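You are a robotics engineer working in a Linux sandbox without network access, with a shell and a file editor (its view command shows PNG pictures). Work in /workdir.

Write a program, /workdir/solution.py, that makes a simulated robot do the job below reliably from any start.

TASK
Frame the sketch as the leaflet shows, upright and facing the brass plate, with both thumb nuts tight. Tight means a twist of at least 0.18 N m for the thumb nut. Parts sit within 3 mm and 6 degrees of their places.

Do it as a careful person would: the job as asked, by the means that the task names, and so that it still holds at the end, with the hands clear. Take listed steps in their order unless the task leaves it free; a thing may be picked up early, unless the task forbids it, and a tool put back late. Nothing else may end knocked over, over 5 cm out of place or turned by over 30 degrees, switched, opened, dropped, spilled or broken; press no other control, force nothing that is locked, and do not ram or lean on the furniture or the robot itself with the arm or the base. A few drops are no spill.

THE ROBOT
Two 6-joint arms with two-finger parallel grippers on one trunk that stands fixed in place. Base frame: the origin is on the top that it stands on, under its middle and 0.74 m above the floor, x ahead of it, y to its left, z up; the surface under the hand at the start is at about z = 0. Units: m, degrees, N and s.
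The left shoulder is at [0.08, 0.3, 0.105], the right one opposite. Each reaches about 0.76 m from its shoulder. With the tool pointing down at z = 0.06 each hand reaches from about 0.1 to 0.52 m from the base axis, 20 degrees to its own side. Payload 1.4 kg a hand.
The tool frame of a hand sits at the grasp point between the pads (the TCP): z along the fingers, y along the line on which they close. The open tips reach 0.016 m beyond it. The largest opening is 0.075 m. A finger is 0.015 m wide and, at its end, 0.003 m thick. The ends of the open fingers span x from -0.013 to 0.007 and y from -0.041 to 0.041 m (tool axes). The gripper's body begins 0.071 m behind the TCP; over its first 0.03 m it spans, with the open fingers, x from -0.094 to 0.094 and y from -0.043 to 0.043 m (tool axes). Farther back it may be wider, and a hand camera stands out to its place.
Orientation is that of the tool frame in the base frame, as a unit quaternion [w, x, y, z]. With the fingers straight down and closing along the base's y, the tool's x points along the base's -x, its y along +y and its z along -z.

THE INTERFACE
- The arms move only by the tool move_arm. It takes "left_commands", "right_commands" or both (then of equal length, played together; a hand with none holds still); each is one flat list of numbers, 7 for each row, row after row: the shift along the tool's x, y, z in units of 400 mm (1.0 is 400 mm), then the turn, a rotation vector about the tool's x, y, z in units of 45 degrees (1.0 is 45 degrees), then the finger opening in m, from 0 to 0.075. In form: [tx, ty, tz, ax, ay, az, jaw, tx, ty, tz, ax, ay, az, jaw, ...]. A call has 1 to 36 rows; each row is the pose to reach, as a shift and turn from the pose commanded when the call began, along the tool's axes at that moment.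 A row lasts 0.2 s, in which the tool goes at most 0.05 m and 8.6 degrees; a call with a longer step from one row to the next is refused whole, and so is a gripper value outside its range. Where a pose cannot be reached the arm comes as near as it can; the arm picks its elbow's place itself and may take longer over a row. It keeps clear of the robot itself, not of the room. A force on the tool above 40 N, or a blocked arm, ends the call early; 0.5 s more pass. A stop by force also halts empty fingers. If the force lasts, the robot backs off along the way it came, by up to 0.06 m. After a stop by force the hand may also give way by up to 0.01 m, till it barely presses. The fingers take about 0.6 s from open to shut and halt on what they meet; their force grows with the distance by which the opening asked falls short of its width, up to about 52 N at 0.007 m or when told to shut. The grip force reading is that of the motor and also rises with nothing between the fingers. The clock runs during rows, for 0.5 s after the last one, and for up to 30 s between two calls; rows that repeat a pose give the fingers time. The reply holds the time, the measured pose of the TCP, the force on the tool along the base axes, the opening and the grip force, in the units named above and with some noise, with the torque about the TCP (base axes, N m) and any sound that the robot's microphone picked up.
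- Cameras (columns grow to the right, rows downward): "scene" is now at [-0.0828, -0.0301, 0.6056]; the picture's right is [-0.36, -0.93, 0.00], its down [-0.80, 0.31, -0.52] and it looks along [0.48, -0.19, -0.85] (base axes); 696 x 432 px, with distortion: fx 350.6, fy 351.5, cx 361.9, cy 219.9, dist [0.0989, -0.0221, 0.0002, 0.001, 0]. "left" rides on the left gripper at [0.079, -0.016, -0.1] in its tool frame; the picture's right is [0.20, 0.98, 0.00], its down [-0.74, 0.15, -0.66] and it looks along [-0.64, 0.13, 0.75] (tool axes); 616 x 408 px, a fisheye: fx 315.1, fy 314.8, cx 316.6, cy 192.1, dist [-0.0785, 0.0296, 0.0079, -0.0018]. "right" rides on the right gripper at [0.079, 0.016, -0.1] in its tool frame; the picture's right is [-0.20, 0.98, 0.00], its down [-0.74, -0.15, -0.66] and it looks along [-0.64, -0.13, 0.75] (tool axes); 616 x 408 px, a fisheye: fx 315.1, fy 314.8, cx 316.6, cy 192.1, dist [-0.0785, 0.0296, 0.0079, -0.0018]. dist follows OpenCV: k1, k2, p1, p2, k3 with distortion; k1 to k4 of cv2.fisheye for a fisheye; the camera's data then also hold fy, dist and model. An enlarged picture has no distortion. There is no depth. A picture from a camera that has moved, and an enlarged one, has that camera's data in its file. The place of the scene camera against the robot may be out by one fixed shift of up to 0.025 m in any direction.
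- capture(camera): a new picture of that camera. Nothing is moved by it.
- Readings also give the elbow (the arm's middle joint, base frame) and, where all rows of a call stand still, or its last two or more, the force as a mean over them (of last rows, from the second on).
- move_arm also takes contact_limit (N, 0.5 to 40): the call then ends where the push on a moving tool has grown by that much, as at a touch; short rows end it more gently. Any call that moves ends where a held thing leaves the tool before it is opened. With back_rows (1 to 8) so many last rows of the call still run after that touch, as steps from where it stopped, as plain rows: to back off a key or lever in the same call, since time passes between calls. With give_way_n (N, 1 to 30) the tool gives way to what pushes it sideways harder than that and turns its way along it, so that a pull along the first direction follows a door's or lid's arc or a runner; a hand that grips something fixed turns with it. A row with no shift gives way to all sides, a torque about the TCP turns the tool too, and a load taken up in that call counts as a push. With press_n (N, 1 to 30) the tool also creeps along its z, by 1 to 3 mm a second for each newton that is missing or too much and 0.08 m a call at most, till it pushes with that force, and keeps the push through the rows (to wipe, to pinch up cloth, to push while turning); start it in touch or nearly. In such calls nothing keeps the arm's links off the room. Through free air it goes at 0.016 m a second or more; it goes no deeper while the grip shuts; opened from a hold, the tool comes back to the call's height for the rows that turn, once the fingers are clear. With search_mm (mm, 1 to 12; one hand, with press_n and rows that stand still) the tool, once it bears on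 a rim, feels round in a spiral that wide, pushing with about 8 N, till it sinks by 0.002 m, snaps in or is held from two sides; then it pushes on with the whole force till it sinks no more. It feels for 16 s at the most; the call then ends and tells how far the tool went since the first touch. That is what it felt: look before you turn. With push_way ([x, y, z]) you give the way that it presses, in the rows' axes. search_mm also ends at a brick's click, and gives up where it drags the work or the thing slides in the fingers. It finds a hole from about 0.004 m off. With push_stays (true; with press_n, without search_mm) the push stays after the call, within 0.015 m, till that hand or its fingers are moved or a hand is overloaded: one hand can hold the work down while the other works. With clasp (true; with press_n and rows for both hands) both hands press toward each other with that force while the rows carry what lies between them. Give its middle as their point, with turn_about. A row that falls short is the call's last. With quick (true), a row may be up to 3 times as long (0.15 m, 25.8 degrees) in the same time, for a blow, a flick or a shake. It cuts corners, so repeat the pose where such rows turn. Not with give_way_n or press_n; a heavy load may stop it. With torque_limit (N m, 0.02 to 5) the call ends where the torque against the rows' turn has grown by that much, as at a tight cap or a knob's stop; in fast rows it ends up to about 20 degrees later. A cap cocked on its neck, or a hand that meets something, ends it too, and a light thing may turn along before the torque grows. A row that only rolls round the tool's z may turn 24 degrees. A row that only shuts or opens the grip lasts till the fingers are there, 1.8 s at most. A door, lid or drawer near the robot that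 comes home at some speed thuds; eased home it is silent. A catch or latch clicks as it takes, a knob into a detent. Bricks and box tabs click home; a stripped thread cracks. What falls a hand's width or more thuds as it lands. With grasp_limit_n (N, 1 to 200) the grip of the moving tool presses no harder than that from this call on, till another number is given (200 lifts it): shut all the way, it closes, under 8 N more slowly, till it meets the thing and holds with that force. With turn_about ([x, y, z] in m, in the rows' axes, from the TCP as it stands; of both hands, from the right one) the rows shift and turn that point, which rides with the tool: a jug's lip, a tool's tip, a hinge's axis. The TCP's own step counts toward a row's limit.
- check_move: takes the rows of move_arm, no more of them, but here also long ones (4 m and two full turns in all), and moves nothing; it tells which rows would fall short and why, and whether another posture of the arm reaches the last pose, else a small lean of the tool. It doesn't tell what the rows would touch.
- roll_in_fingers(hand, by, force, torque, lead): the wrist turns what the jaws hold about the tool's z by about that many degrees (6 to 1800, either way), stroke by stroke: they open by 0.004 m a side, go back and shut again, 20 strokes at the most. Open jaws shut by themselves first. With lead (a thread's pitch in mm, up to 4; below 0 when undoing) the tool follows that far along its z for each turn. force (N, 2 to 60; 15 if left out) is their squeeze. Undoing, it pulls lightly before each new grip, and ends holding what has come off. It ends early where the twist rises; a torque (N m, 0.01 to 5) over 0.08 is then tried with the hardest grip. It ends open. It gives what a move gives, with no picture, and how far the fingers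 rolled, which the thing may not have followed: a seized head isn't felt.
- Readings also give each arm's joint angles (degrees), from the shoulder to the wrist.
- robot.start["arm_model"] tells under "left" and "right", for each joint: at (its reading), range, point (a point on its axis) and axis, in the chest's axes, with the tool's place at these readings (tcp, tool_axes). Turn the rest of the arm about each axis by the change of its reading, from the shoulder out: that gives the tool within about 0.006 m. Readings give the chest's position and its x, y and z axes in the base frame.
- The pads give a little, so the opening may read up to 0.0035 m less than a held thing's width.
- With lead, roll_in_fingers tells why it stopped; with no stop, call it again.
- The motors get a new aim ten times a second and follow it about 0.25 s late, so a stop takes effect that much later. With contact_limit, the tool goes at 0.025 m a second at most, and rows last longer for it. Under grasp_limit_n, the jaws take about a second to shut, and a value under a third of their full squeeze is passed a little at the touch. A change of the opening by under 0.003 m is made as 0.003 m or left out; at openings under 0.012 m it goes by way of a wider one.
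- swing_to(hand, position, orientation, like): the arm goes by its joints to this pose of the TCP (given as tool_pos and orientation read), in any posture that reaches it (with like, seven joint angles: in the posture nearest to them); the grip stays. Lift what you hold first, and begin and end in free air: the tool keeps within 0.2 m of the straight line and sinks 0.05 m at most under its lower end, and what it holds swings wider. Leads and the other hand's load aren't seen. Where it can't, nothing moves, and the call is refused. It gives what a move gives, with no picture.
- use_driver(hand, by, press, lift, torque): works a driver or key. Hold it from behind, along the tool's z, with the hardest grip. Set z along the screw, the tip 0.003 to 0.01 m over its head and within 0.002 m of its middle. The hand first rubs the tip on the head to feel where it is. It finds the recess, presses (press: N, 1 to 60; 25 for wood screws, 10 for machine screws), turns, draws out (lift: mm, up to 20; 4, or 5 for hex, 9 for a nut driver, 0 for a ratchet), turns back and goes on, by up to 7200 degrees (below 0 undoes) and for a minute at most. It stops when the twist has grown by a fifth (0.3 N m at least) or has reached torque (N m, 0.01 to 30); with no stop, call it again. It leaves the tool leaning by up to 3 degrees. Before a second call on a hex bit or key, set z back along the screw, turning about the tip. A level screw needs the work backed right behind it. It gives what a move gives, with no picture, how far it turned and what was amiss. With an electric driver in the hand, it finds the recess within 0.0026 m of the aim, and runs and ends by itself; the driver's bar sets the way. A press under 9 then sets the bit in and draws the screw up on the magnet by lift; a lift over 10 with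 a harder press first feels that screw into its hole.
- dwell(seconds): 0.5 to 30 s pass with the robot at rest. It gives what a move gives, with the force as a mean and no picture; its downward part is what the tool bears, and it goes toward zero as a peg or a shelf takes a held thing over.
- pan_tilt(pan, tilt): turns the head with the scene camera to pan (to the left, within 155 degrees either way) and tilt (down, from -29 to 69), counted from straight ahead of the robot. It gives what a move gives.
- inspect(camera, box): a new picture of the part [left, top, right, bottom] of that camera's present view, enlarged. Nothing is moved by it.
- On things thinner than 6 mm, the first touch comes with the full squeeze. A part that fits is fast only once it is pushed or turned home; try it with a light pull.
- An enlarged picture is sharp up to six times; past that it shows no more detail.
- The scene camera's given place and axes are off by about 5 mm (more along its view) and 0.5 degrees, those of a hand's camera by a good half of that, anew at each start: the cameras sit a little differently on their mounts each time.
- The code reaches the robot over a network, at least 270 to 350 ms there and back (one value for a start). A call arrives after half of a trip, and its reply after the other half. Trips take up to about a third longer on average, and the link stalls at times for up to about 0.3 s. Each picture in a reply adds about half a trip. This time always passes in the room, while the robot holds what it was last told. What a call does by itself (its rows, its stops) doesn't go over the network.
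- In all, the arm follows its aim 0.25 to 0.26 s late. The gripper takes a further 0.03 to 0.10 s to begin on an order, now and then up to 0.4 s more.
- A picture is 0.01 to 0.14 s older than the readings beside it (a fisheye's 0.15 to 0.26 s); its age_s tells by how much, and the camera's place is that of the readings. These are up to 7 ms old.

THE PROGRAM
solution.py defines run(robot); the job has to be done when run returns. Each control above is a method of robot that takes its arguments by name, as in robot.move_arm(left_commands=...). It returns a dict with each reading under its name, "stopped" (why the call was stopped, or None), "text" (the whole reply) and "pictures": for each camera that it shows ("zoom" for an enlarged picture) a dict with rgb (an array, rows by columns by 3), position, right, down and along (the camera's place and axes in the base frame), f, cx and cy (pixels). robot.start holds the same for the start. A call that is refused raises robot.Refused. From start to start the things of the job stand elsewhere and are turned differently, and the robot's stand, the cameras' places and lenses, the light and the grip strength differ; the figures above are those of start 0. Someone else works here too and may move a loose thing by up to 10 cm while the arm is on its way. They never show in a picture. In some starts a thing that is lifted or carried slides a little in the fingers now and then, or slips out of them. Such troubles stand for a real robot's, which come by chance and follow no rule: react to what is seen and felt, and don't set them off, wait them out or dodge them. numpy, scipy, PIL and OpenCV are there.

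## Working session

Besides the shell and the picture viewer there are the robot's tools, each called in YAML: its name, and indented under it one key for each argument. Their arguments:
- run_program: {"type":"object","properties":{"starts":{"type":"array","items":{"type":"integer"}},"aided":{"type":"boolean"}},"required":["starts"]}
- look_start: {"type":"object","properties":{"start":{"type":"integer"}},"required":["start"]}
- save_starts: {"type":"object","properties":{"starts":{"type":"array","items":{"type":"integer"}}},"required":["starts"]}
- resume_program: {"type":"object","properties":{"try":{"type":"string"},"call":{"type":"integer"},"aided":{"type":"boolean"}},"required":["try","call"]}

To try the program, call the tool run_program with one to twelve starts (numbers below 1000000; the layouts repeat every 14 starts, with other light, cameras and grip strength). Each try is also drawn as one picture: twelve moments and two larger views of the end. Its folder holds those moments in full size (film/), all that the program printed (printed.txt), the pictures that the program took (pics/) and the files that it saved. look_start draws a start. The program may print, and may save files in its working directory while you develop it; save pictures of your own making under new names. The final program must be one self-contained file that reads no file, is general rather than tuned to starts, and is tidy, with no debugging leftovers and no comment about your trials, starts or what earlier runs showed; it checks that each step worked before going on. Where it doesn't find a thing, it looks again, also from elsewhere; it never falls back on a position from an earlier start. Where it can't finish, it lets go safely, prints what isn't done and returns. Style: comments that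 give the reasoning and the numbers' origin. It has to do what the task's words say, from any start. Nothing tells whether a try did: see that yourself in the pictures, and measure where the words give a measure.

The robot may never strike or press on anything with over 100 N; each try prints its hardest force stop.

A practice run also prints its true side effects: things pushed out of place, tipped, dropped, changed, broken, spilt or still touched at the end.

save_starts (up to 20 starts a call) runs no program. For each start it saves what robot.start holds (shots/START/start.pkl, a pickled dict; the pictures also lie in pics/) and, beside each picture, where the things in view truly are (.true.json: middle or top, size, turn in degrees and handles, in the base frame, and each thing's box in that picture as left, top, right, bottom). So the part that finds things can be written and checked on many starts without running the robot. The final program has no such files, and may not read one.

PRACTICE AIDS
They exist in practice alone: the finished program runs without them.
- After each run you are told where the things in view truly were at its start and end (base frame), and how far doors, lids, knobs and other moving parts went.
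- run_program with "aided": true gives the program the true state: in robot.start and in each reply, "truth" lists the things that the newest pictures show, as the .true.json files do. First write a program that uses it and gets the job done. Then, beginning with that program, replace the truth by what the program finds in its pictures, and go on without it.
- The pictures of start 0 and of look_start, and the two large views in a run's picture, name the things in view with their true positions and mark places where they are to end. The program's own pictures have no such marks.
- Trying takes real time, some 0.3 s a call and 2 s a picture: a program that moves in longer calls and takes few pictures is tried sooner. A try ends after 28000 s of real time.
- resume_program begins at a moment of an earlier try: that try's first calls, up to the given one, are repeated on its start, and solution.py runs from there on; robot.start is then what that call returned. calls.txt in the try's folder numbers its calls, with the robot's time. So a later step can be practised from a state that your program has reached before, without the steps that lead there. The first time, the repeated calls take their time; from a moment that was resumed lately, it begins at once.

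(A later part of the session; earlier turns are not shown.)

```bash
cd /workdir && cat src/90_job*
```

```text
# ---------------------------------------------------------------- the leaflet's steps

LEAD, NUT_OPENING = 1 * MM, 38 * MM
FREE_TURNS = 5.75   # a nut runs down 6 mm of thread before it bears on the rail
TIGHT = 0.29        # N m as read; up to 0.1 of that is the wrist's own friction, which leaves the 0.18 asked for


class Framer(Handler):
    def lower(self, seat, height, **options):
        self.arm.straight(self.tool_for(self.base.pose @ shift(z=height) @ seat), **options)
        log("lowered to", height / MM, fmt(inv(shift(z=height) @ seat) @ self.arm.load.seen_from(self.base)))

    def bring(self, part, seats, rise):
        """Takes the part to above one of the seats, and returns which."""
        arm, goals = self.arm, self.base.pose @ np.array(seats)
        if arm.load is part:
            best = range_left(arm.tool.readings_for(self.tool_for(shift(z=rise) @ goals))).argmax()
        else:
            best = norm((goals - self.fetch(part, goals, rise)).reshape(-1, 16)).argmin()
        self.target = seats[best]
        self.go(self.readings_for(self.tool_for(shift(z=rise + 8 * MM) @ goals[best])))
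        return seats[best]

    def enter(self, level, feet, tolerance, depth, *targets, tilt=0.0):
        """Gets the held part's feet, its holes or corners, onto the rods or into the grooves.
        level() is its pose as they just arrive there. Tilted, it enters with one foot after the other."""
        arm, part = self.arm, self.arm.load
        feet = np.array(sorted(feet, key=lambda foot: norm(apply(level(), foot) - arm.foot)))
        # Its first foot keeps 0.7 mm inward, which leaves the second one room when the tilt is gone.
        way = np.sign(feet[0, 0]) * (tilt > 0)
        tilted = pose(p=feet[0] - way * 0.7 * MM * EX) @ spin(1, way * tilt) @ pose(p=-feet[0])

        def offsets():
            return apply(inv(level()) @ part.pose, feet) - feet

        def touching(foot):
            row = np.r_[EZ, np.cross(foot, EZ)][None] / (0.5 * MM)
            rim = inv(level()) @ self.base.pose
            return lambda M: (apply(rim @ M, [foot])[:, 2] / (0.5 * MM), row)

        self.make_sure(self.base, self.head)
        self.watch(*targets)
        for aside in np.array([(0, 0, 0), (0, 0, 0), EY, -EY, EX, -EX]) * tolerance * 2 * MM:
            self.aim(lambda: level() @ shift(*aside) @ tilted, feet[0], np.array(tolerance) * MM, *targets)
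            log("before", offsets().ravel() / MM)
            arm.dip(apply(part.pose, feet), offsets()[:, 2] + depth)
            log("dipped", offsets().ravel() / MM, fmt(inv(level()) @ part.pose))
            self.watch(*targets)
            log("  seen", offsets().ravel() / MM, fmt(inv(level()) @ part.pose))
            if (offsets()[:, 2] < -depth / 2).all() and (norm(offsets()[:, :2]) < 3 * MM).all():
                return
            # A foot that rests on the rim tells its height, and so its distance from the head's camera.
            heights = abs(offsets()[:, 2])
            if heights.min() < depth / 2:
                arm.tool.unsettle()
                self.belief.update(part, self.base, touching(feet[heights.argmin()]))
                log("  touch", offsets().ravel() / MM)
            arm.straight(self.tool_for(shift(z=HOVER + 2 * MM) @ level() @ tilted))
        raise Trouble(f"the {part.name} doesn't go in")

    def over_rods(self, seat):
        return lambda: self.base.pose @ shift(z=ROD_TOP - seat[2, 3]) @ seat

    def over_grooves(self, seat):
        """The sides have some play, so a sheet goes by their grooves rather than by the base."""
        def level():
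            ends = [apply(side.seen_from(self.base), (-5 * MM, seat[1, 3] * side.local[0, 0], 102 * MM))
                    for side in self.sides]
            left, right = sorted(ends, key=lambda end: end[0])
            return self.base.pose @ shift(*(left + right)[:2] / 2, SIDE_TOP) @ spin(2, heading(right - left))
        return level

    def sits(self, part, seat):
        """Looks with both cameras whether the part is in its seat."""
        part.put(self.base, seat, spread((0.7, 0.7, 1.5), (0.4, 0.4, 1.5)))
        seen = [self.look(camera, part, self.base) for camera in (self.arm.camera, self.head)]
        log("seated", seen, fmt(inv(seat) @ part.seen_from(self.base)))
        off = unstep(inv(seat) @ part.seen_from(self.base))
        off[2] = max(off[2], 0)   # it can't be too deep
        return True in seen and (abs(off) < spread(2.5, 4)).all()

    def press_home(self, seat):
        """Lowers the held part until it rests. It may catch on a rim, and then gets another try."""
        part = self.arm.load
        for _ in range(4):
            self.lower(seat, -2 * MM, mm_a_row=3)
            self.watch(self.base)
            log("pressed", fmt(inv(seat) @ part.seen_from(self.base)))
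            if (inv(seat) @ part.seen_from(self.base))[2, 3] < 2.2 * MM:
                return
            self.lower(seat, 9 * MM)
        raise Trouble(f"the {part.name} doesn't go home")

    def leave(self, seat, width=None):
        """Lets the held part go. If it doesn't sit then, it is taken out again."""
        part = self.arm.load
        left_at = part.seen_from(self.base)
        self.let_go(self.base, width)
        if self.sits(part, seat) or self.view_from_above(part, self.base.pose @ seat) and self.sits(part, seat):
            return
        part.put(self.base, left_at, spread(3, 4))
        self.take(part, Carry(0, np.eye(4), self.grip, seat), width)
        raise Trouble(f"the {part.name} didn't sit right")

    def next_of(self, parts):
        """The easiest to take of those that aren't in the frame."""
        left = [part for part in parts if part.found and part.parent is not self.base]
        if not left or not self.base.found:
            raise Trouble(f"the {(self.base if left else parts[0]).name} isn't to be seen")
        return min(left, key=lambda part: self.picks(part).min()) if len(left) > 1 else left[0]

    def place_base(self):
        """Puts the base where the arm reaches every seat well."""
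        base = self.next_of([self.base])
        site, blockers = plan_site(self)
        if site is None:
            raise Trouble("there is no good place to build the frame")
        for part in blockers:
            self.put_aside(part, base.shape, [site])
        if np.allclose(site, base.pose, atol=2 * MM):
            return
        haul = plan_haul(self, site, self.picks(base))
        if haul is None:
            return self.set_down(self.fetch(base, [site], base.lift))
        carry, way, blockers = haul
        for side in blockers:
            self.put_aside(side, base.shape, way)
        self.move(base, carry)

    def fit_side(self, end):
        seat = self.bring(self.next_of(self.sides), [SIDE_SEATS[end]], SIDE_RISE)
        self.enter(self.over_rods(seat), [HOLE_X * EX], (0.8, 0.8, 2), 8 * MM, self.base)
        for height in (0.07, 0.015):
            self.lower(seat, height)
            self.check_hold()
        self.press_home(seat)
        self.leave(seat)

    def fit_sheet(self, sheet, seat):
        self.bring(self.next_of([sheet]), [seat], SHEET_RISE)
        self.enter(self.over_grooves(seat), np.outer((-70 * MM, 70 * MM), EX), (0.8, 0.4, 2), 9 * MM,
                   *self.sides, self.base, tilt=3.5 * DEG)
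        self.lower(seat, 0.06)
        self.check_hold()
        # Only the fingers' thin ends fit between two sheets, and there is no room to open them far.
        self.lower(seat, 5 * MM)
        self.leave(seat, 7 * MM)

    def fit_rail(self):
        seat = self.bring(self.next_of([self.rail]), [RAIL_SEAT @ twin for twin in self.rail.shape.twins], RAIL_RISE)
        self.enter(self.over_rods(seat), np.outer((-ROD_X, ROD_X), EX), (0.8, 0.7, 2), 8 * MM,
                   self.base, *self.sides, tilt=2 * DEG)
        self.press_home(seat)
        self.leave(seat)

    def start_nut(self, end):
        """The nut slides 6 mm down the rod before its thread takes."""
        nut = self.next_of(self.nuts)
        seat = self.bring(nut, [NUT_SEATS[end] @ twin for twin in nut.shape.twins], NUT_RISE)
        self.enter(self.over_rods(seat), [np.zeros(3)], (0.6, 0.6, 2), 6 * MM, self.base, self.rail)
        self.let_go(self.base)
        nut.put(self.base, shift(z=6 * MM) @ NUT_SEATS[end], spread((0.4, 0.4, 1.5), (0.5, 0.5, 0)))
        nut.turns = 0.0
        self.make_sure(nut)
        log("nut on", fmt(nut.seen_from(self.base)))

    def hands_on(self, nut, angles, above=0.0):
        """The tool's poses on a nut that is on its rod, turned by these angles from the base's x."""
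        x, _, z = nut.seen_from(self.base)[:3, 3]
        return self.base.pose @ shift(np.sign(x) * ROD_X, 0, z + above) @ spin(2, angles) @ NUT_GRIPS[0].pose

    def longest_stroke(self, nut):
        """Its first and last angle, clockwise from above."""
        arm, base = self.arm, self.base
        angles = heading(nut.pose[:3, 3] - arm.foot) - heading(base.pose[:3, 0]) + np.arange(85, -86, -5) * DEG
        q = arm.tool.readings_for(self.hands_on(nut, angles))
        gaps = Room.now(self, without=[nut, self.rail, base]).clearance(q, NUT_OPENING)
        fine = (range_left(q) > 2 * DEG) & (gaps > 4 * MM)
        strokes = [list(group) for ok, group in itertools.groupby(range(len(q)), fine.__getitem__) if ok]
        stroke = max(strokes, key=len, default=[])
        if len(stroke) < 8:
            raise Trouble("there is no room to turn the thumb nut")
        log("stroke", 5 * len(stroke) - 5)
        return angles[stroke[0]], angles[stroke[-1]]

    def turn_about(self, nut, start, stop, push=0.0, **options):
        """Turns the hand about the rod, and pushes down on it with so many newtons. Returns the twist."""
        arm = self.arm
        angles = np.linspace(start, stop, int(abs(stop - start) / (7 * DEG)) + 2)[1:]
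        path = arm.tool.readings_for(self.hands_on(nut, angles))
        arm.follow(path - push * arm.point_slopes(nut.pose[:3, 3])[2] / STIFFNESS, **options)
        log("  turned", round((start - stop) / DEG), round(nut.turns, 2), arm.reply["right_torque"], arm.reply["right_contact_force"], arm.width)
        return arm.reply["right_torque"][2]

    def tighten_nut(self, end):
        """Turns the nut stroke by stroke about its rod, and feels for the twist."""
        arm, base = self.arm, self.base
        nut = next(nut for nut in self.nuts if nut.parent is base and nut.local[0, 3] * end > 0)
        first, last = self.longest_stroke(nut)
        arm.jaw, angle, twists = NUT_OPENING, (first + last) / 2, [0.0]
        self.go(self.readings_for(self.hands_on(nut, angle, 0.025)))
        self.make_sure(nut)
        arm.straight(self.hands_on(nut, angle))

        def tight():
            """A reading is off by up to 0.04 N m, so one alone has to show that much more."""
            return sum(twists[-2:]) > 2 * TIGHT or twists[-1] > TIGHT + 0.04

        def slipping():
            """Once the nut bears on the rail, the twist grows by 0.1 N m with each step."""
            return sum(twist > 0.15 for twist in twists) > 5 or len(twists) > 150

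        while not tight() and not slipping():
            self.turn_about(nut, angle, first)
            base.slide(0.3, 0.2)
            nut.loosen(spread((0, 0, 0.3), 0))
            self.look(arm.camera, nut, self.rail)
            log("nut", fmt(nut.seen_from(base)), fmt(inv(self.hands_on(nut, first)) @ arm.tool.pose))
            arm.set_jaw(0)
            if abs(arm.width - 0.0245) > 3 * MM:
                raise Trouble("the fingers missed the thumb nut")
            angle = first if self.setbacks else np.clip(first - 2 * np.pi * (FREE_TURNS - nut.turns), last, first)
            if angle < first:
                self.turn_about(nut, first, angle, 1, torque_limit=0.2)
            # The rest goes in short steps. The push keeps the base from turning along on the table.
            while angle > last + 4 * DEG and not tight() and not slipping():
                start, angle = angle, max(angle - 10 * DEG, last)
                twists.append(self.turn_about(nut, start, angle, 10 + 2 * self.setbacks))
            self.turn_about(nut, angle, angle)
            nut.turns += (first - angle) / (2 * np.pi)
            nut.local = shift(z=-LEAD * (first - angle) / (2 * np.pi)) @ nut.local
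            arm.set_jaw(NUT_OPENING)
        arm.rise(0.03)
        base.slide(1.5, 1.5)
        self.make_sure(base, self.head)
        if not tight():
            raise Trouble("the thumb nut doesn't get tight")
        if not self.sits(nut, NUT_SEATS[end]) and nut.turns < FREE_TURNS - 2:
            raise Unfinished("a thumb nut is tight before it is down")

    # -- setbacks

    def back_off(self):
        """Lifts the hand clear. True if a part that has slipped out of it has dropped into its seat."""
        arm, part, seat = self.arm, self.arm.load, self.target
        if part is not None and arm.width > 1 * MM:
            frame = self.base.corners() if self.base.found and part is not self.base else part.corners() + 1
            height = ROD_TOP + 0.012 if cdist(part.corners()[:, :2], frame[:, :2]).min() < 0.08 else part.lift
            arm.rise(max(height - part.corners()[:, 2].min(), 1 * MM))
            return False
        above_seat = part is not None and seat is not None and norm((inv(seat) @ part.seen_from(self.base))[:2, 3]) < 0.01
        arm.load = None
        arm.set_jaw(max(arm.jaw, arm.width + 5 * MM))
        arm.rise(0.06)
        if above_seat and self.sits(part, shift(z=6 * MM * (part in self.nuts)) @ seat):
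            return True
        for other in self.loose + self.sheets:
            if other is part or other.parent is arm.tool:
                other.parent = None
        self.find_sheets()
        return False

    def free_hand(self, sheets_too):
        part = self.arm.load
        if part is not None and (sheets_too or part not in self.sheets):
            self.take_stock()
            self.check_hold()
            self.return_sheet() if part in self.sheets else self.put_back()
        if self.arm.hand == "left":
            self.change_arms()

    def return_sheet(self):
        sheet = self.arm.load
        slot = self.slot_of(sheet) @ spin(0, 2 * DEG)
        self.go(self.readings_for(self.tool_for(self.rack.pose @ shift(z=0.03) @ slot)))
        self.enter(lambda: self.rack.pose @ shift(z=19 * MM) @ slot, np.outer((-70 * MM, 70 * MM), EX), (0.8, 0.4, 2),
                   12 * MM, self.rack, tilt=2 * DEG)
        self.let_go(self.rack)
        self.expect_in_rack(sheet)

    def attempt(self, step, *arguments):
        for self.setbacks in range(8):
            try:
                if self.setbacks and self.back_off():
                    return
                self.target = None
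                self.free_hand(sheets_too=self.setbacks == 3)
                self.take_stock()
                return step(*arguments)
            except Trouble as trouble:
                print(f"{trouble}; trying again")
                log("TROUBLE", trouble)
        raise Unfinished("too many setbacks")

    def lay_down(self):
        """The last resort: lowers the held part until it touches something, and lets it go there."""
        arm = self.arm
        drop = arm.load.corners()[:, 2].min() + 3 * MM
        path = arm.tool.readings_for(np.array([shift(z=-z) @ arm.tool.pose for z in np.linspace(0, drop, 30)]))
        with contextlib.suppress(Stopped):
            arm.play(path, contact_limit=10)
        self.let_go(self.table)

    def withdraw(self):
        """Ends with empty hands, well above everything."""
        for self.setbacks in range(5):
            try:
                if self.arm.load is not None and self.setbacks > 2:
                    self.lay_down()
                elif self.arm.load is not None or self.setbacks:
                    self.back_off()
                self.free_hand(sheets_too=True)
                return self.go(self.LOOKOUT)
            except Trouble as trouble:
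                print(trouble)

    def begin(self):
        """The first picture gives the table's colour. Then the hand goes up, before anything is known."""
        self.snap(self.head)
        self.arm.glide(self.arm.q - np.array([0, 30, 0, 0, 0, 0]) * DEG)
        self.attempt(self.set_bounds)

    def steps(self):
        """In the leaflet's order. The base's end -1 is the far one, which is easier done first."""
        return [("base", self.place_base), ("first side", self.fit_side, -1), ("second side", self.fit_side, 1),
                *[(sheet.name, self.fit_sheet, sheet, seat) for sheet, seat in zip(self.sheets, SHEET_SEATS)],
                ("top rail", self.fit_rail),
                ("first thumb nut", self.start_nut, -1), ("tightening it", self.tighten_nut, -1),
                ("second thumb nut", self.start_nut, 1), ("tightening it", self.tighten_nut, 1)]


def run(robot):
    framer = Framer(robot)
    steps = framer.steps()
    try:
        framer.begin()
        while steps:
            framer.attempt(*steps[0][1:])
            steps.pop(0)
    except (Trouble, Unfinished) as reason:
        print(f"Stopped: {reason}. Not done:", ", ".join(name for name, *_ in steps))
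    framer.withdraw()
```

```bash
cd /workdir && cat src/70_plans*
```

```text
# ---------------------------------------------------------------- where the arm can go

def on_the_table(points):
    """The part of the top on which things may be put down."""
    return (points[..., 0] > 0.0) & (points[..., 1] > -0.56)


class Room:
    """What the arm has to keep clear of. places maps parts to their poses, real or imagined.
    The robot itself keeps the hand off its foot, mostly by less than the usual berth."""

    def __init__(self, scene, places, berth=0.02):
        self.scene, self.arm, self.places, self.berth, self.foot = scene, scene.arm, places, berth, scene.arm.foot
        self.boxes = [(inv(M), (lo + hi) / 2, (hi - lo) / 2) for part, M in places.items() for lo, hi in part.shape.hull]
        idle = np.c_[scene.idle_arm.balls(scene.idle_arm.q, OPEN)]
        self.balls = np.vstack([idle[idle[:, 3] > 12 * MM] + (0, 0, 0, 10 * MM), POLE])

    @classmethod
    def now(cls, scene, without=(), berth=0.02):
        return cls(scene, {part: part.pose for part in scene.parts() if part not in (scene.arm.load, *without)}, berth)

    def changed(self, places, without=()):
        places = {**self.places, **places}
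        return Room(self.scene, {part: M for part, M in places.items() if part not in without}, self.berth)

    def gaps(self, centres, radii):
        """The distance from each ball to the nearest thing, the table aside."""
        x, y, z = np.moveaxis(centres, -1, 0)
        # The leaflet leans back just beyond the farthest part; other work lies to the left of the parts.
        far, left = self.scene.bounds
        gap = np.minimum(np.maximum(far + 0.35 * z - x, z - 0.28), np.maximum(left - y, z - 0.11))
        off = centres - self.foot * (1, 1, 0)
        column = np.maximum(norm(off[..., :2]) - 0.058, z - 0.16)
        plate = norm(np.maximum(abs(off) - (0.046, 0.11, 0.016), 0))
        gap = np.minimum(gap, np.minimum(column, plate) - self.berth)
        flat = centres.reshape(-1, 3)
        gap = np.minimum(gap.ravel(), (cdist(flat, self.balls[:, :3]) - self.balls[:, 3]).min(1))
        low = flat[:, 2] < 0.25
        flat, nearest = flat[low], gap[low]
        for M, middle, half in self.boxes:
            nearest = np.minimum(nearest, norm(np.maximum(abs(apply(M, flat) - middle) - half, 0)))
        gap[low] = nearest
        return gap.reshape(x.shape) - radii

    def clearance(self, q, width, load=None, held=None, table=0.0):
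        """The least gap at each posture. held is the load's pose in the tool; table is added to gaps above it."""
        frames, (centres, radii) = self.arm.tool.frames(q), self.arm.balls(q, width)
        centres, radii = centres[..., :-5, :], radii[:-5]   # the last five make up the shoulder
        if load is not None:
            skin = apply(frames[..., 6, :, :] @ held, load.shape.skin)
            centres, radii = np.concatenate([skin, centres], -2), np.r_[np.full(skin.shape[-2], 1 * MM), radii]
        # All but the last twelve, which make up the limbs, may meet the upper arm.
        off = apply(inv(frames[..., 1, :, :]), centres[..., :-12, :])
        off[..., 2] -= np.clip(off[..., 2], 0, 0.264)
        own = (norm(off) - 0.045 - radii[:-12]).min(-1) - min(self.berth, 0)
        return np.minimum(np.minimum(self.gaps(centres, radii), centres[..., 2] - radii + table).min(-1), own)

    def route(self, start, goal, width, load=None, held=None):
        """Joint angles to stop at on a clear way to the goal, or None. A heavy load stays low."""
        rng, heavy = np.random.default_rng(0), load is not None and load.heavy
        ends = self.clearance(np.array([start, goal]), width, load, held)

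        def via(fraction, wildness):
            q = start + fraction * (goal - start)
            change = rng.normal(size=6) * wildness * np.array([25, 20, 20, 0, 15, 40]) * DEG
            change[1:3] -= rng.uniform(0, 1, 2) ** (1 + heavy) * np.array([30, 12]) * DEG
            change[3] = -change[1] - change[2]
            return np.clip(q + change, Q_LOW + 3 * DEG, Q_HIGH - 3 * DEG)

        def cost(way):
            stops = np.array([start, *way])
            height = forward(self.arm.hand, stops)[:, 2, 3].max()
            return norm(np.diff(stops, axis=0) * (1, 1.5, 1.5, 0.5, 0.5, 0.4)).sum() + 25 * heavy * height

        def clear(way, margin, tight_for=0.0):
            stops = [start, *way]
            path = np.vstack([np.linspace(a, b, int(abs(b - a).max() / (2.5 * DEG)) + 2) for a, b in zip(stops, way)])
            if heavy:
                path = self.arm.levelled(path, held)
                if range_left(path).min() < min(range_left(path[[0, -1]]).min(), 2 * DEG):
                    return False
            run = np.r_[0, np.cumsum(norm(np.diff(forward(self.arm.hand, path)[:, :3, 3], axis=0)))]
            # Near its ends the way may be as tight as they are.
            near_ends = np.maximum(ends + 0.2 * (np.c_[run, run[-1] - run] - tight_for), np.minimum(ends, 6 * MM))
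            need = np.minimum(margin, near_ends.min(1)) - 2 * MM
            return all((self.clearance(path[part], width, load, held) > need[part]).all()
                       for part in (slice(2, None, 5), slice(None)))

        if clear([goal], 0.02):
            return [goal]
        for margin, wildness, tight_for in ((0.02, 0.25, 0), (0.02, 1.0, 0), (0.012, 0.6, 0),
                                            (0.014, 0.2, 0.04), (0.01, 0.5, 0.06)):
            ways = [[via(rng.uniform(), wildness), goal] for _ in range(60)]
            ways += [[via(rng.uniform(-0.1, 0.3), wildness / 2), via(rng.uniform(0.7, 1.1), wildness / 2), goal]
                     for _ in range(140)]
            for way in sorted(ways, key=cost):
                if clear(way, margin, tight_for):
                    return way
        return None


# ---------------------------------------------------------------- grips

class Grip:
    """The tool's pose on a part. With turn 0 the fingers close along the part's y and lean toward its +x."""

    def __init__(self, x, z, turn, lean, width, cost, back=0, roll=0):
        self.pose = (shift(x * MM, 0, z * MM) @ spin(2, turn * DEG) @ spin(1, -lean * DEG) @ DOWN
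                     @ shift(z=-back * MM) @ spin(2, roll * DEG))
        self.width, self.cost = width * MM, cost
        self.opening = max(width + 20, 32) * MM   # on the way to the part


def side_grip(z, turn, lean, cost, back=0):
    """The face with the grooves makes a poorer hold."""
    across_grooves = turn % 180 > 0
    return Grip(0, z, turn, lean, 24 if across_grooves else 36, cost + 0.3 * across_grooves, back)


def low_height(lean):
    """The TCP's height (mm) at which the fingertips, 16 mm beyond it and 12 mm wide, stay 3 mm above the table."""
    return 3 + 16 * np.cos(lean * DEG) + 6 * abs(np.sin(lean * DEG))


QUARTERS = (0, 90, 180, 270)
# The wrist can't point the fingers straight down above about 0.18 m, so tall lifts need a leaning grip.
SIDE_GRIPS = [side_grip(82, turn, lean, abs(abs(lean) - 28) / 20 + back / 8, back)
              for turn in QUARTERS for lean in range(-56, 64, 7) for back in (0, 8)]
# Taken lower down, it can be lifted even from beside the arm's foot.
SIDE_GRIPS += [side_grip(z, turn, lean, (100 - z) / 5) for z in (67, 52) for turn in QUARTERS for lean in range(-28, 29, 14)]
# Straight across its middle, a lying side can be taken anywhere, but not stood up.
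SIDE_GRIPS += [side_grip(51, turn, lean, 12, back=8) for turn in QUARTERS for lean in (-90, 90)]
RAIL_GRIPS = [Grip(x, low_height(lean), turn, lean, 36, abs(lean - 10) / 20 + abs(x) / 25)
              for turn in (0, 180) for x in (-40, -20, 0, 20, 40) for lean in range(-20, 41, 10)]
# Leaning by 15 degrees puts the wrist right above the nut, so that the arm hardly moves while it turns it.
NUT_GRIPS = [Grip(0, low_height(lean), 0, lean, 26, abs(lean - 15) / 6) for lean in (15, 25, 0, -7, -15, -30)]
# A dropped nut may lie on its edge or upside down. Near the table the hand can lean by 47 degrees toward its
# camera and by 43 the other way, so one carry by the fingertips turns the nut over by a quarter.
NUT_GRIPS += [Grip(0, z, 180 * (lean < 0), lean, 26, 8, back=12)
              for z, lean in ((11.5, 47), (11.5, -43), (7, 137), (7, -133))]
# These only take it to where there is room for that: by its knurl, or by its two faces.
NUT_GRIPS += [Grip(0, 7 if abs(lean) > 135 else 10.5, 180 * (lean < 0), lean, 26, 8, back=8)
              for lean in (65, 105, 165, -75, -105, -165)]
NUT_GRIPS += [Grip(0, 9, 0, 90, 18, 8, back=8, roll=roll) for roll in (90, -90)]
# The base is too wide for the jaws. Pinched along its length, a rod bears its weight without swinging.
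BASE_GRIPS = [Grip(x, 100, turn, lean, 6, abs(lean) / 10)
              for x in (-79, 79) for turn in (90, 270) for lean in (-15, 0, 15, 30)]


def sheet_grips(*heights):
    """Sheets are taken near the top edge, so that the fingers needn't go far in between them."""
    return [Grip(-way * x, z, 90 - way * 90, lean, 2.9, abs(lean - 28) / 15 + x / 40 + (96 - z) / 14)
            for z in heights for way in (1, -1) for x in (0, 20, 40) for lean in range(14, 57, 7)]


def grip_costs(room, part, poses, rise, roughly=False):
    """For each of the part's poses and each grip, how awkward it is to hold it there and rise above;
    infinite if it can't be done. Roughly, only the arm's reach counts."""
    grips = part.grips
    hands = np.asarray(poses)[..., None, :, :] @ np.array([grip.pose for grip in grips])
    q = room.arm.tool.readings_for(np.stack([hands, shift(z=rise) @ hands]))
    spare = range_left(q).min(0) / DEG
    # A wrist turned far sideways nears its singular posture.
    costs = np.where(spare > 2.5, np.maximum(9 - spare, 0) / 2 + abs(q[..., 4]).max(0) ** 2, np.inf)
    costs[abs(hands[..., 2, 1]) > 0.1] = np.inf   # the fingers have to close on a level line
    fine = np.isfinite(costs)
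    if fine.any() and not roughly:
        openings = np.broadcast_to([grip.opening for grip in grips], fine.shape)[fine]
        gap = room.changed({}, without=[part]).clearance(q[:, fine], openings, table=6 * MM).min(0) / MM
        costs[fine] += np.where(gap > 4, np.maximum(12 - gap, 0) / 3, np.inf)
    return costs + [grip.cost / 2 for grip in grips]


def pick_costs(room, part, poses, roughly=False):
    """Likewise for taking it up: one row for each of its twins."""
    return grip_costs(room, part, np.asarray(poses)[..., None, :, :] @ np.array(part.shape.twins), part.lift, roughly)


@dataclass
class Carry:
    cost: float
    twin: np.ndarray   # which of the part's look-alike poses the grip refers to
    grip: Grip
    goal: np.ndarray


def best_carry(part, picks, places, goals):
    """Joins pick_costs with the grip_costs at the goals."""
    costs = picks[:, None] + places
    twin, goal, grip = np.unravel_index(costs.argmin(), costs.shape)
    return Carry(costs.min(), part.shape.twins[twin], part.grips[grip], goals[goal])


def free_spots(room, part, rest):
    """Poses on the table with room about them, and how much each is to be avoided."""
    radius, azimuth, yaw = np.mgrid[0.2:0.42:0.035, -80:90:8, 0:360:30].reshape(3, -1)
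    spots = spin(2, azimuth * DEG) @ shift(1) @ spin(2, yaw * DEG)
    spots[:, :2, 3] = spots[:, :2, 3] * radius[:, None] + room.foot[:2]
    skin = apply(rest, part.shape.skin)
    outline = apply(spots, skin[skin[:, 2] < 2 * MM]) + 0.01 * EZ
    gap = room.changed({}, without=[part]).gaps(outline, 0).min(1)
    fine = (gap > 0.025) & on_the_table(outline).all(1)
    spots, costs = spots[fine] @ rest, (np.maximum(0.07 - gap, 0) * 40 + abs(radius - 0.29) * 8)[fine]
    costs += 3 * norm(spots[:, :2, 3] - part.pose[:2, 3])
    return spots[np.argsort(costs)[:360]], np.sort(costs)[:360]


def plan_stopover(room, part, picks, places=None, later=None):
    """A carry to a spot on the table from which the goal is in easy reach, or else to any good spot.
    places are the grip_costs at the goal; later is the other arm's room, if that is to take the part from there."""
    def total(spots, roughly):
        there = grip_costs(room, part, spots, part.lift, roughly)
        again = pick_costs(later or room, part, spots, roughly or later is not None).min(-2)
        onward = again.min(-1) if places is None else np.minimum((again + places.min(0)).min(-1), again.min(-1) + 20)
        return (picks.min(0) + there).min(-1) + np.minimum(onward, 30), there

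    # What has toppled is stood up if that can be done.
    for rest in itertools.chain(*part.shape.rests):
        spots, costs = free_spots(room, part, rest)
        for batch in np.array_split(np.argsort(costs + total(spots, True)[0]), len(spots) // 12 + 1)[:8]:
            totals, there = total(spots[batch], False)
            if np.isfinite(totals).any():
                best = (totals + costs[batch]).argmin()
                carry = best_carry(part, picks, there[best, None], spots[batch[best], None])
                carry.cost = totals[best] + costs[batch[best]]
                return carry
    return None


# ---------------------------------------------------------------- where to build the frame
# The parts' seats in the base's axes, and from how far above they are lowered.

SIDE_SEATS = {end: shift(end * (ROD_X - HOLE_X), 0, POCKET_FLOOR) @ spin(2, (1 - end) * np.pi / 2) for end in (1, -1)}
SHEET_SEATS = [shift(0, groove * GROOVE_PITCH, BASE_TOP) for groove in (1, 0, -1)]
RAIL_SEAT = shift(z=SIDE_TOP)
NUT_SEATS = {end: shift(end * ROD_X, 0, SIDE_TOP + 14 * MM) for end in (1, -1)}
SIDE_RISE, SHEET_RISE, RAIL_RISE, NUT_RISE = (ROD_TOP - POCKET_FLOOR + 5 * MM, SIDE_TOP - BASE_TOP + 14 * MM,
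                                              ROD_TOP - SIDE_TOP + 5 * MM, ROD_TOP - SIDE_TOP - 9 * MM)


def building_costs(scene, room, sites, roughly):
    """How awkward all steps would be with the base at these sites (at one site, unless roughly)."""
    costs = 0
    for seat in SIDE_SEATS.values():
        costs += grip_costs(room, scene.sides[0], sites @ seat, SIDE_RISE, roughly).min(-1)
    if not roughly:
        room = room.changed({side: sites @ seat for side, seat in zip(scene.sides, SIDE_SEATS.values())})
    for sheet, seat in zip(scene.sheets, SHEET_SEATS):
        picks = pick_costs(room, sheet, scene.stance(sheet), roughly).min(0)
        costs += (picks + grip_costs(room, sheet, sites @ seat, SHEET_RISE, roughly)).min(-1)
        room = room.changed({}, without=[sheet])
    costs += grip_costs(room, scene.rail, sites @ RAIL_SEAT, RAIL_RISE, roughly).min(-1)
    for seat in NUT_SEATS.values():
        turned = (sites @ seat)[..., None, :, :] @ np.array(scene.nuts[0].shape.twins)
        costs += grip_costs(room, scene.nuts[0], turned[..., ::2, :, :], NUT_RISE, roughly).min((-1, -2))
        # The fingers need a good part of a turn for each stroke.
        reach = range_left(room.arm.tool.readings_for(shift(z=6 * MM) @ turned @ NUT_GRIPS[0].pose))
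        costs += 24 / np.maximum((reach > 2 * DEG).sum(-1) - 1, 0.1)
    # The head's camera sees the frame best to the left of the arm.
    azimuth = heading(sites[..., :2, 3] - room.foot[:2]) / DEG
    return costs + np.maximum(40 - azimuth, 0) / 6


def in_the_way(room, sites, margin=0.025):
    """For each part, at which sites it would be too near the base."""
    near = {}
    for part, M in room.places.items():
        skin = apply(inv(sites) @ M, part.shape.skin[::3])
        near[part] = norm(np.maximum(abs(skin[..., :2]) - (0.105, 0.04), 0)).min(-1) < margin
    return near


def plan_site(scene):
    """The site for the base, and the parts that have to make way for it."""
    base, room = scene.base, Room.now(scene, without=[scene.base])
    radius, azimuth, turn = np.mgrid[0.23:0.36:0.015, -60:85:6, 120:241:12].reshape(3, -1)
    sites = spin(2, azimuth * DEG) @ shift(1) @ spin(2, turn * DEG)
    sites[:, :2, 3] = sites[:, :2, 3] * radius[:, None] + room.foot[:2]
    outline = apply(sites, base.shape.skin[base.shape.skin[:, 2] == 0]) + 0.01 * EZ
    fixed = Room(scene, {scene.rack: scene.rack.pose})
    sites = sites[(fixed.gaps(outline, 0).min(1) > 0.022) & on_the_table(outline).all(1)]
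    sites = np.concatenate([base.pose[None], sites])
    movable = [scene.rail, *scene.sides, *scene.nuts]
    blocked = np.array([in_the_way(room, sites)[part] for part in movable]).T
    blocked[0] = False
    effort = 3 * blocked.sum(1) + 5 * norm(sites[:, :2, 3] - base.pose[:2, 3]) + 2 * (np.arange(len(sites)) > 0)
    # Only sites near the least effort can win, which saves working out the others.
    picks = pick_costs(room, base, base.pose)[0]
    effort += np.minimum((picks + grip_costs(room, base, sites, base.lift, True)).min(-1), 6) * (np.arange(len(sites)) > 0)
    rough = np.full(len(sites), np.inf)
    for batch in np.array_split(np.argsort(effort), len(sites) // 100 + 1):
        if effort[batch[0]] + 4 < rough.min():
            rough[batch] = effort[batch] + building_costs(scene, room, sites[batch], True)
    best, now = (np.inf, None, []), {part: min(pick_costs(Room.now(scene), part, part.pose).min(), 12) for part in movable}
    for i in np.argsort(rough)[:60]:
        if rough[i] < best[0]:
            moved = list(itertools.compress(movable, blocked[i]))
            there = room.changed({base: sites[i]}, without=moved)
            cost = effort[i] + building_costs(scene, there, sites[i], False)
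            for part in movable if cost < best[0] else ():
                cost += now[part] if part in moved else min(pick_costs(there, part, part.pose).min(), 12)
            if cost < best[0]:
                log("site", round(rough[i], 1), round(cost, 1), round(effort[i], 1), fmt(sites[i]), len(moved))
                best = (cost, sites[i], moved)
    return best[1:]


def plan_haul(scene, site, picks):
    """A carry of the base that has a clear way, the base's poses on that way, and the sides that have to
    make way for it. None if no one grip suits both ends."""
    base, room = scene.base, Room.now(scene, without=[scene.base], berth=0)
    costs = picks[0] + grip_costs(room, base, site, base.lift)
    for without in ([], scene.sides[:1], scene.sides[1:], scene.sides):
        for i in np.argsort(costs)[:min(np.isfinite(costs).sum(), 4)]:
            grip = base.grips[i]
            start, goal = room.arm.tool.readings_for(shift(z=base.lift) @ np.array([base.pose, site]) @ grip.pose)
            way = room.changed({}, without).route(start, goal, grip.width, base, inv(grip.pose))
            if way is not None:
                path = np.vstack([np.linspace(a, b, 8) for a, b in zip([start, *way], way)])
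                return Carry(costs[i], np.eye(4), grip, site), room.arm.tool.frames(path)[:, 6] @ inv(grip.pose), without
    return None
```

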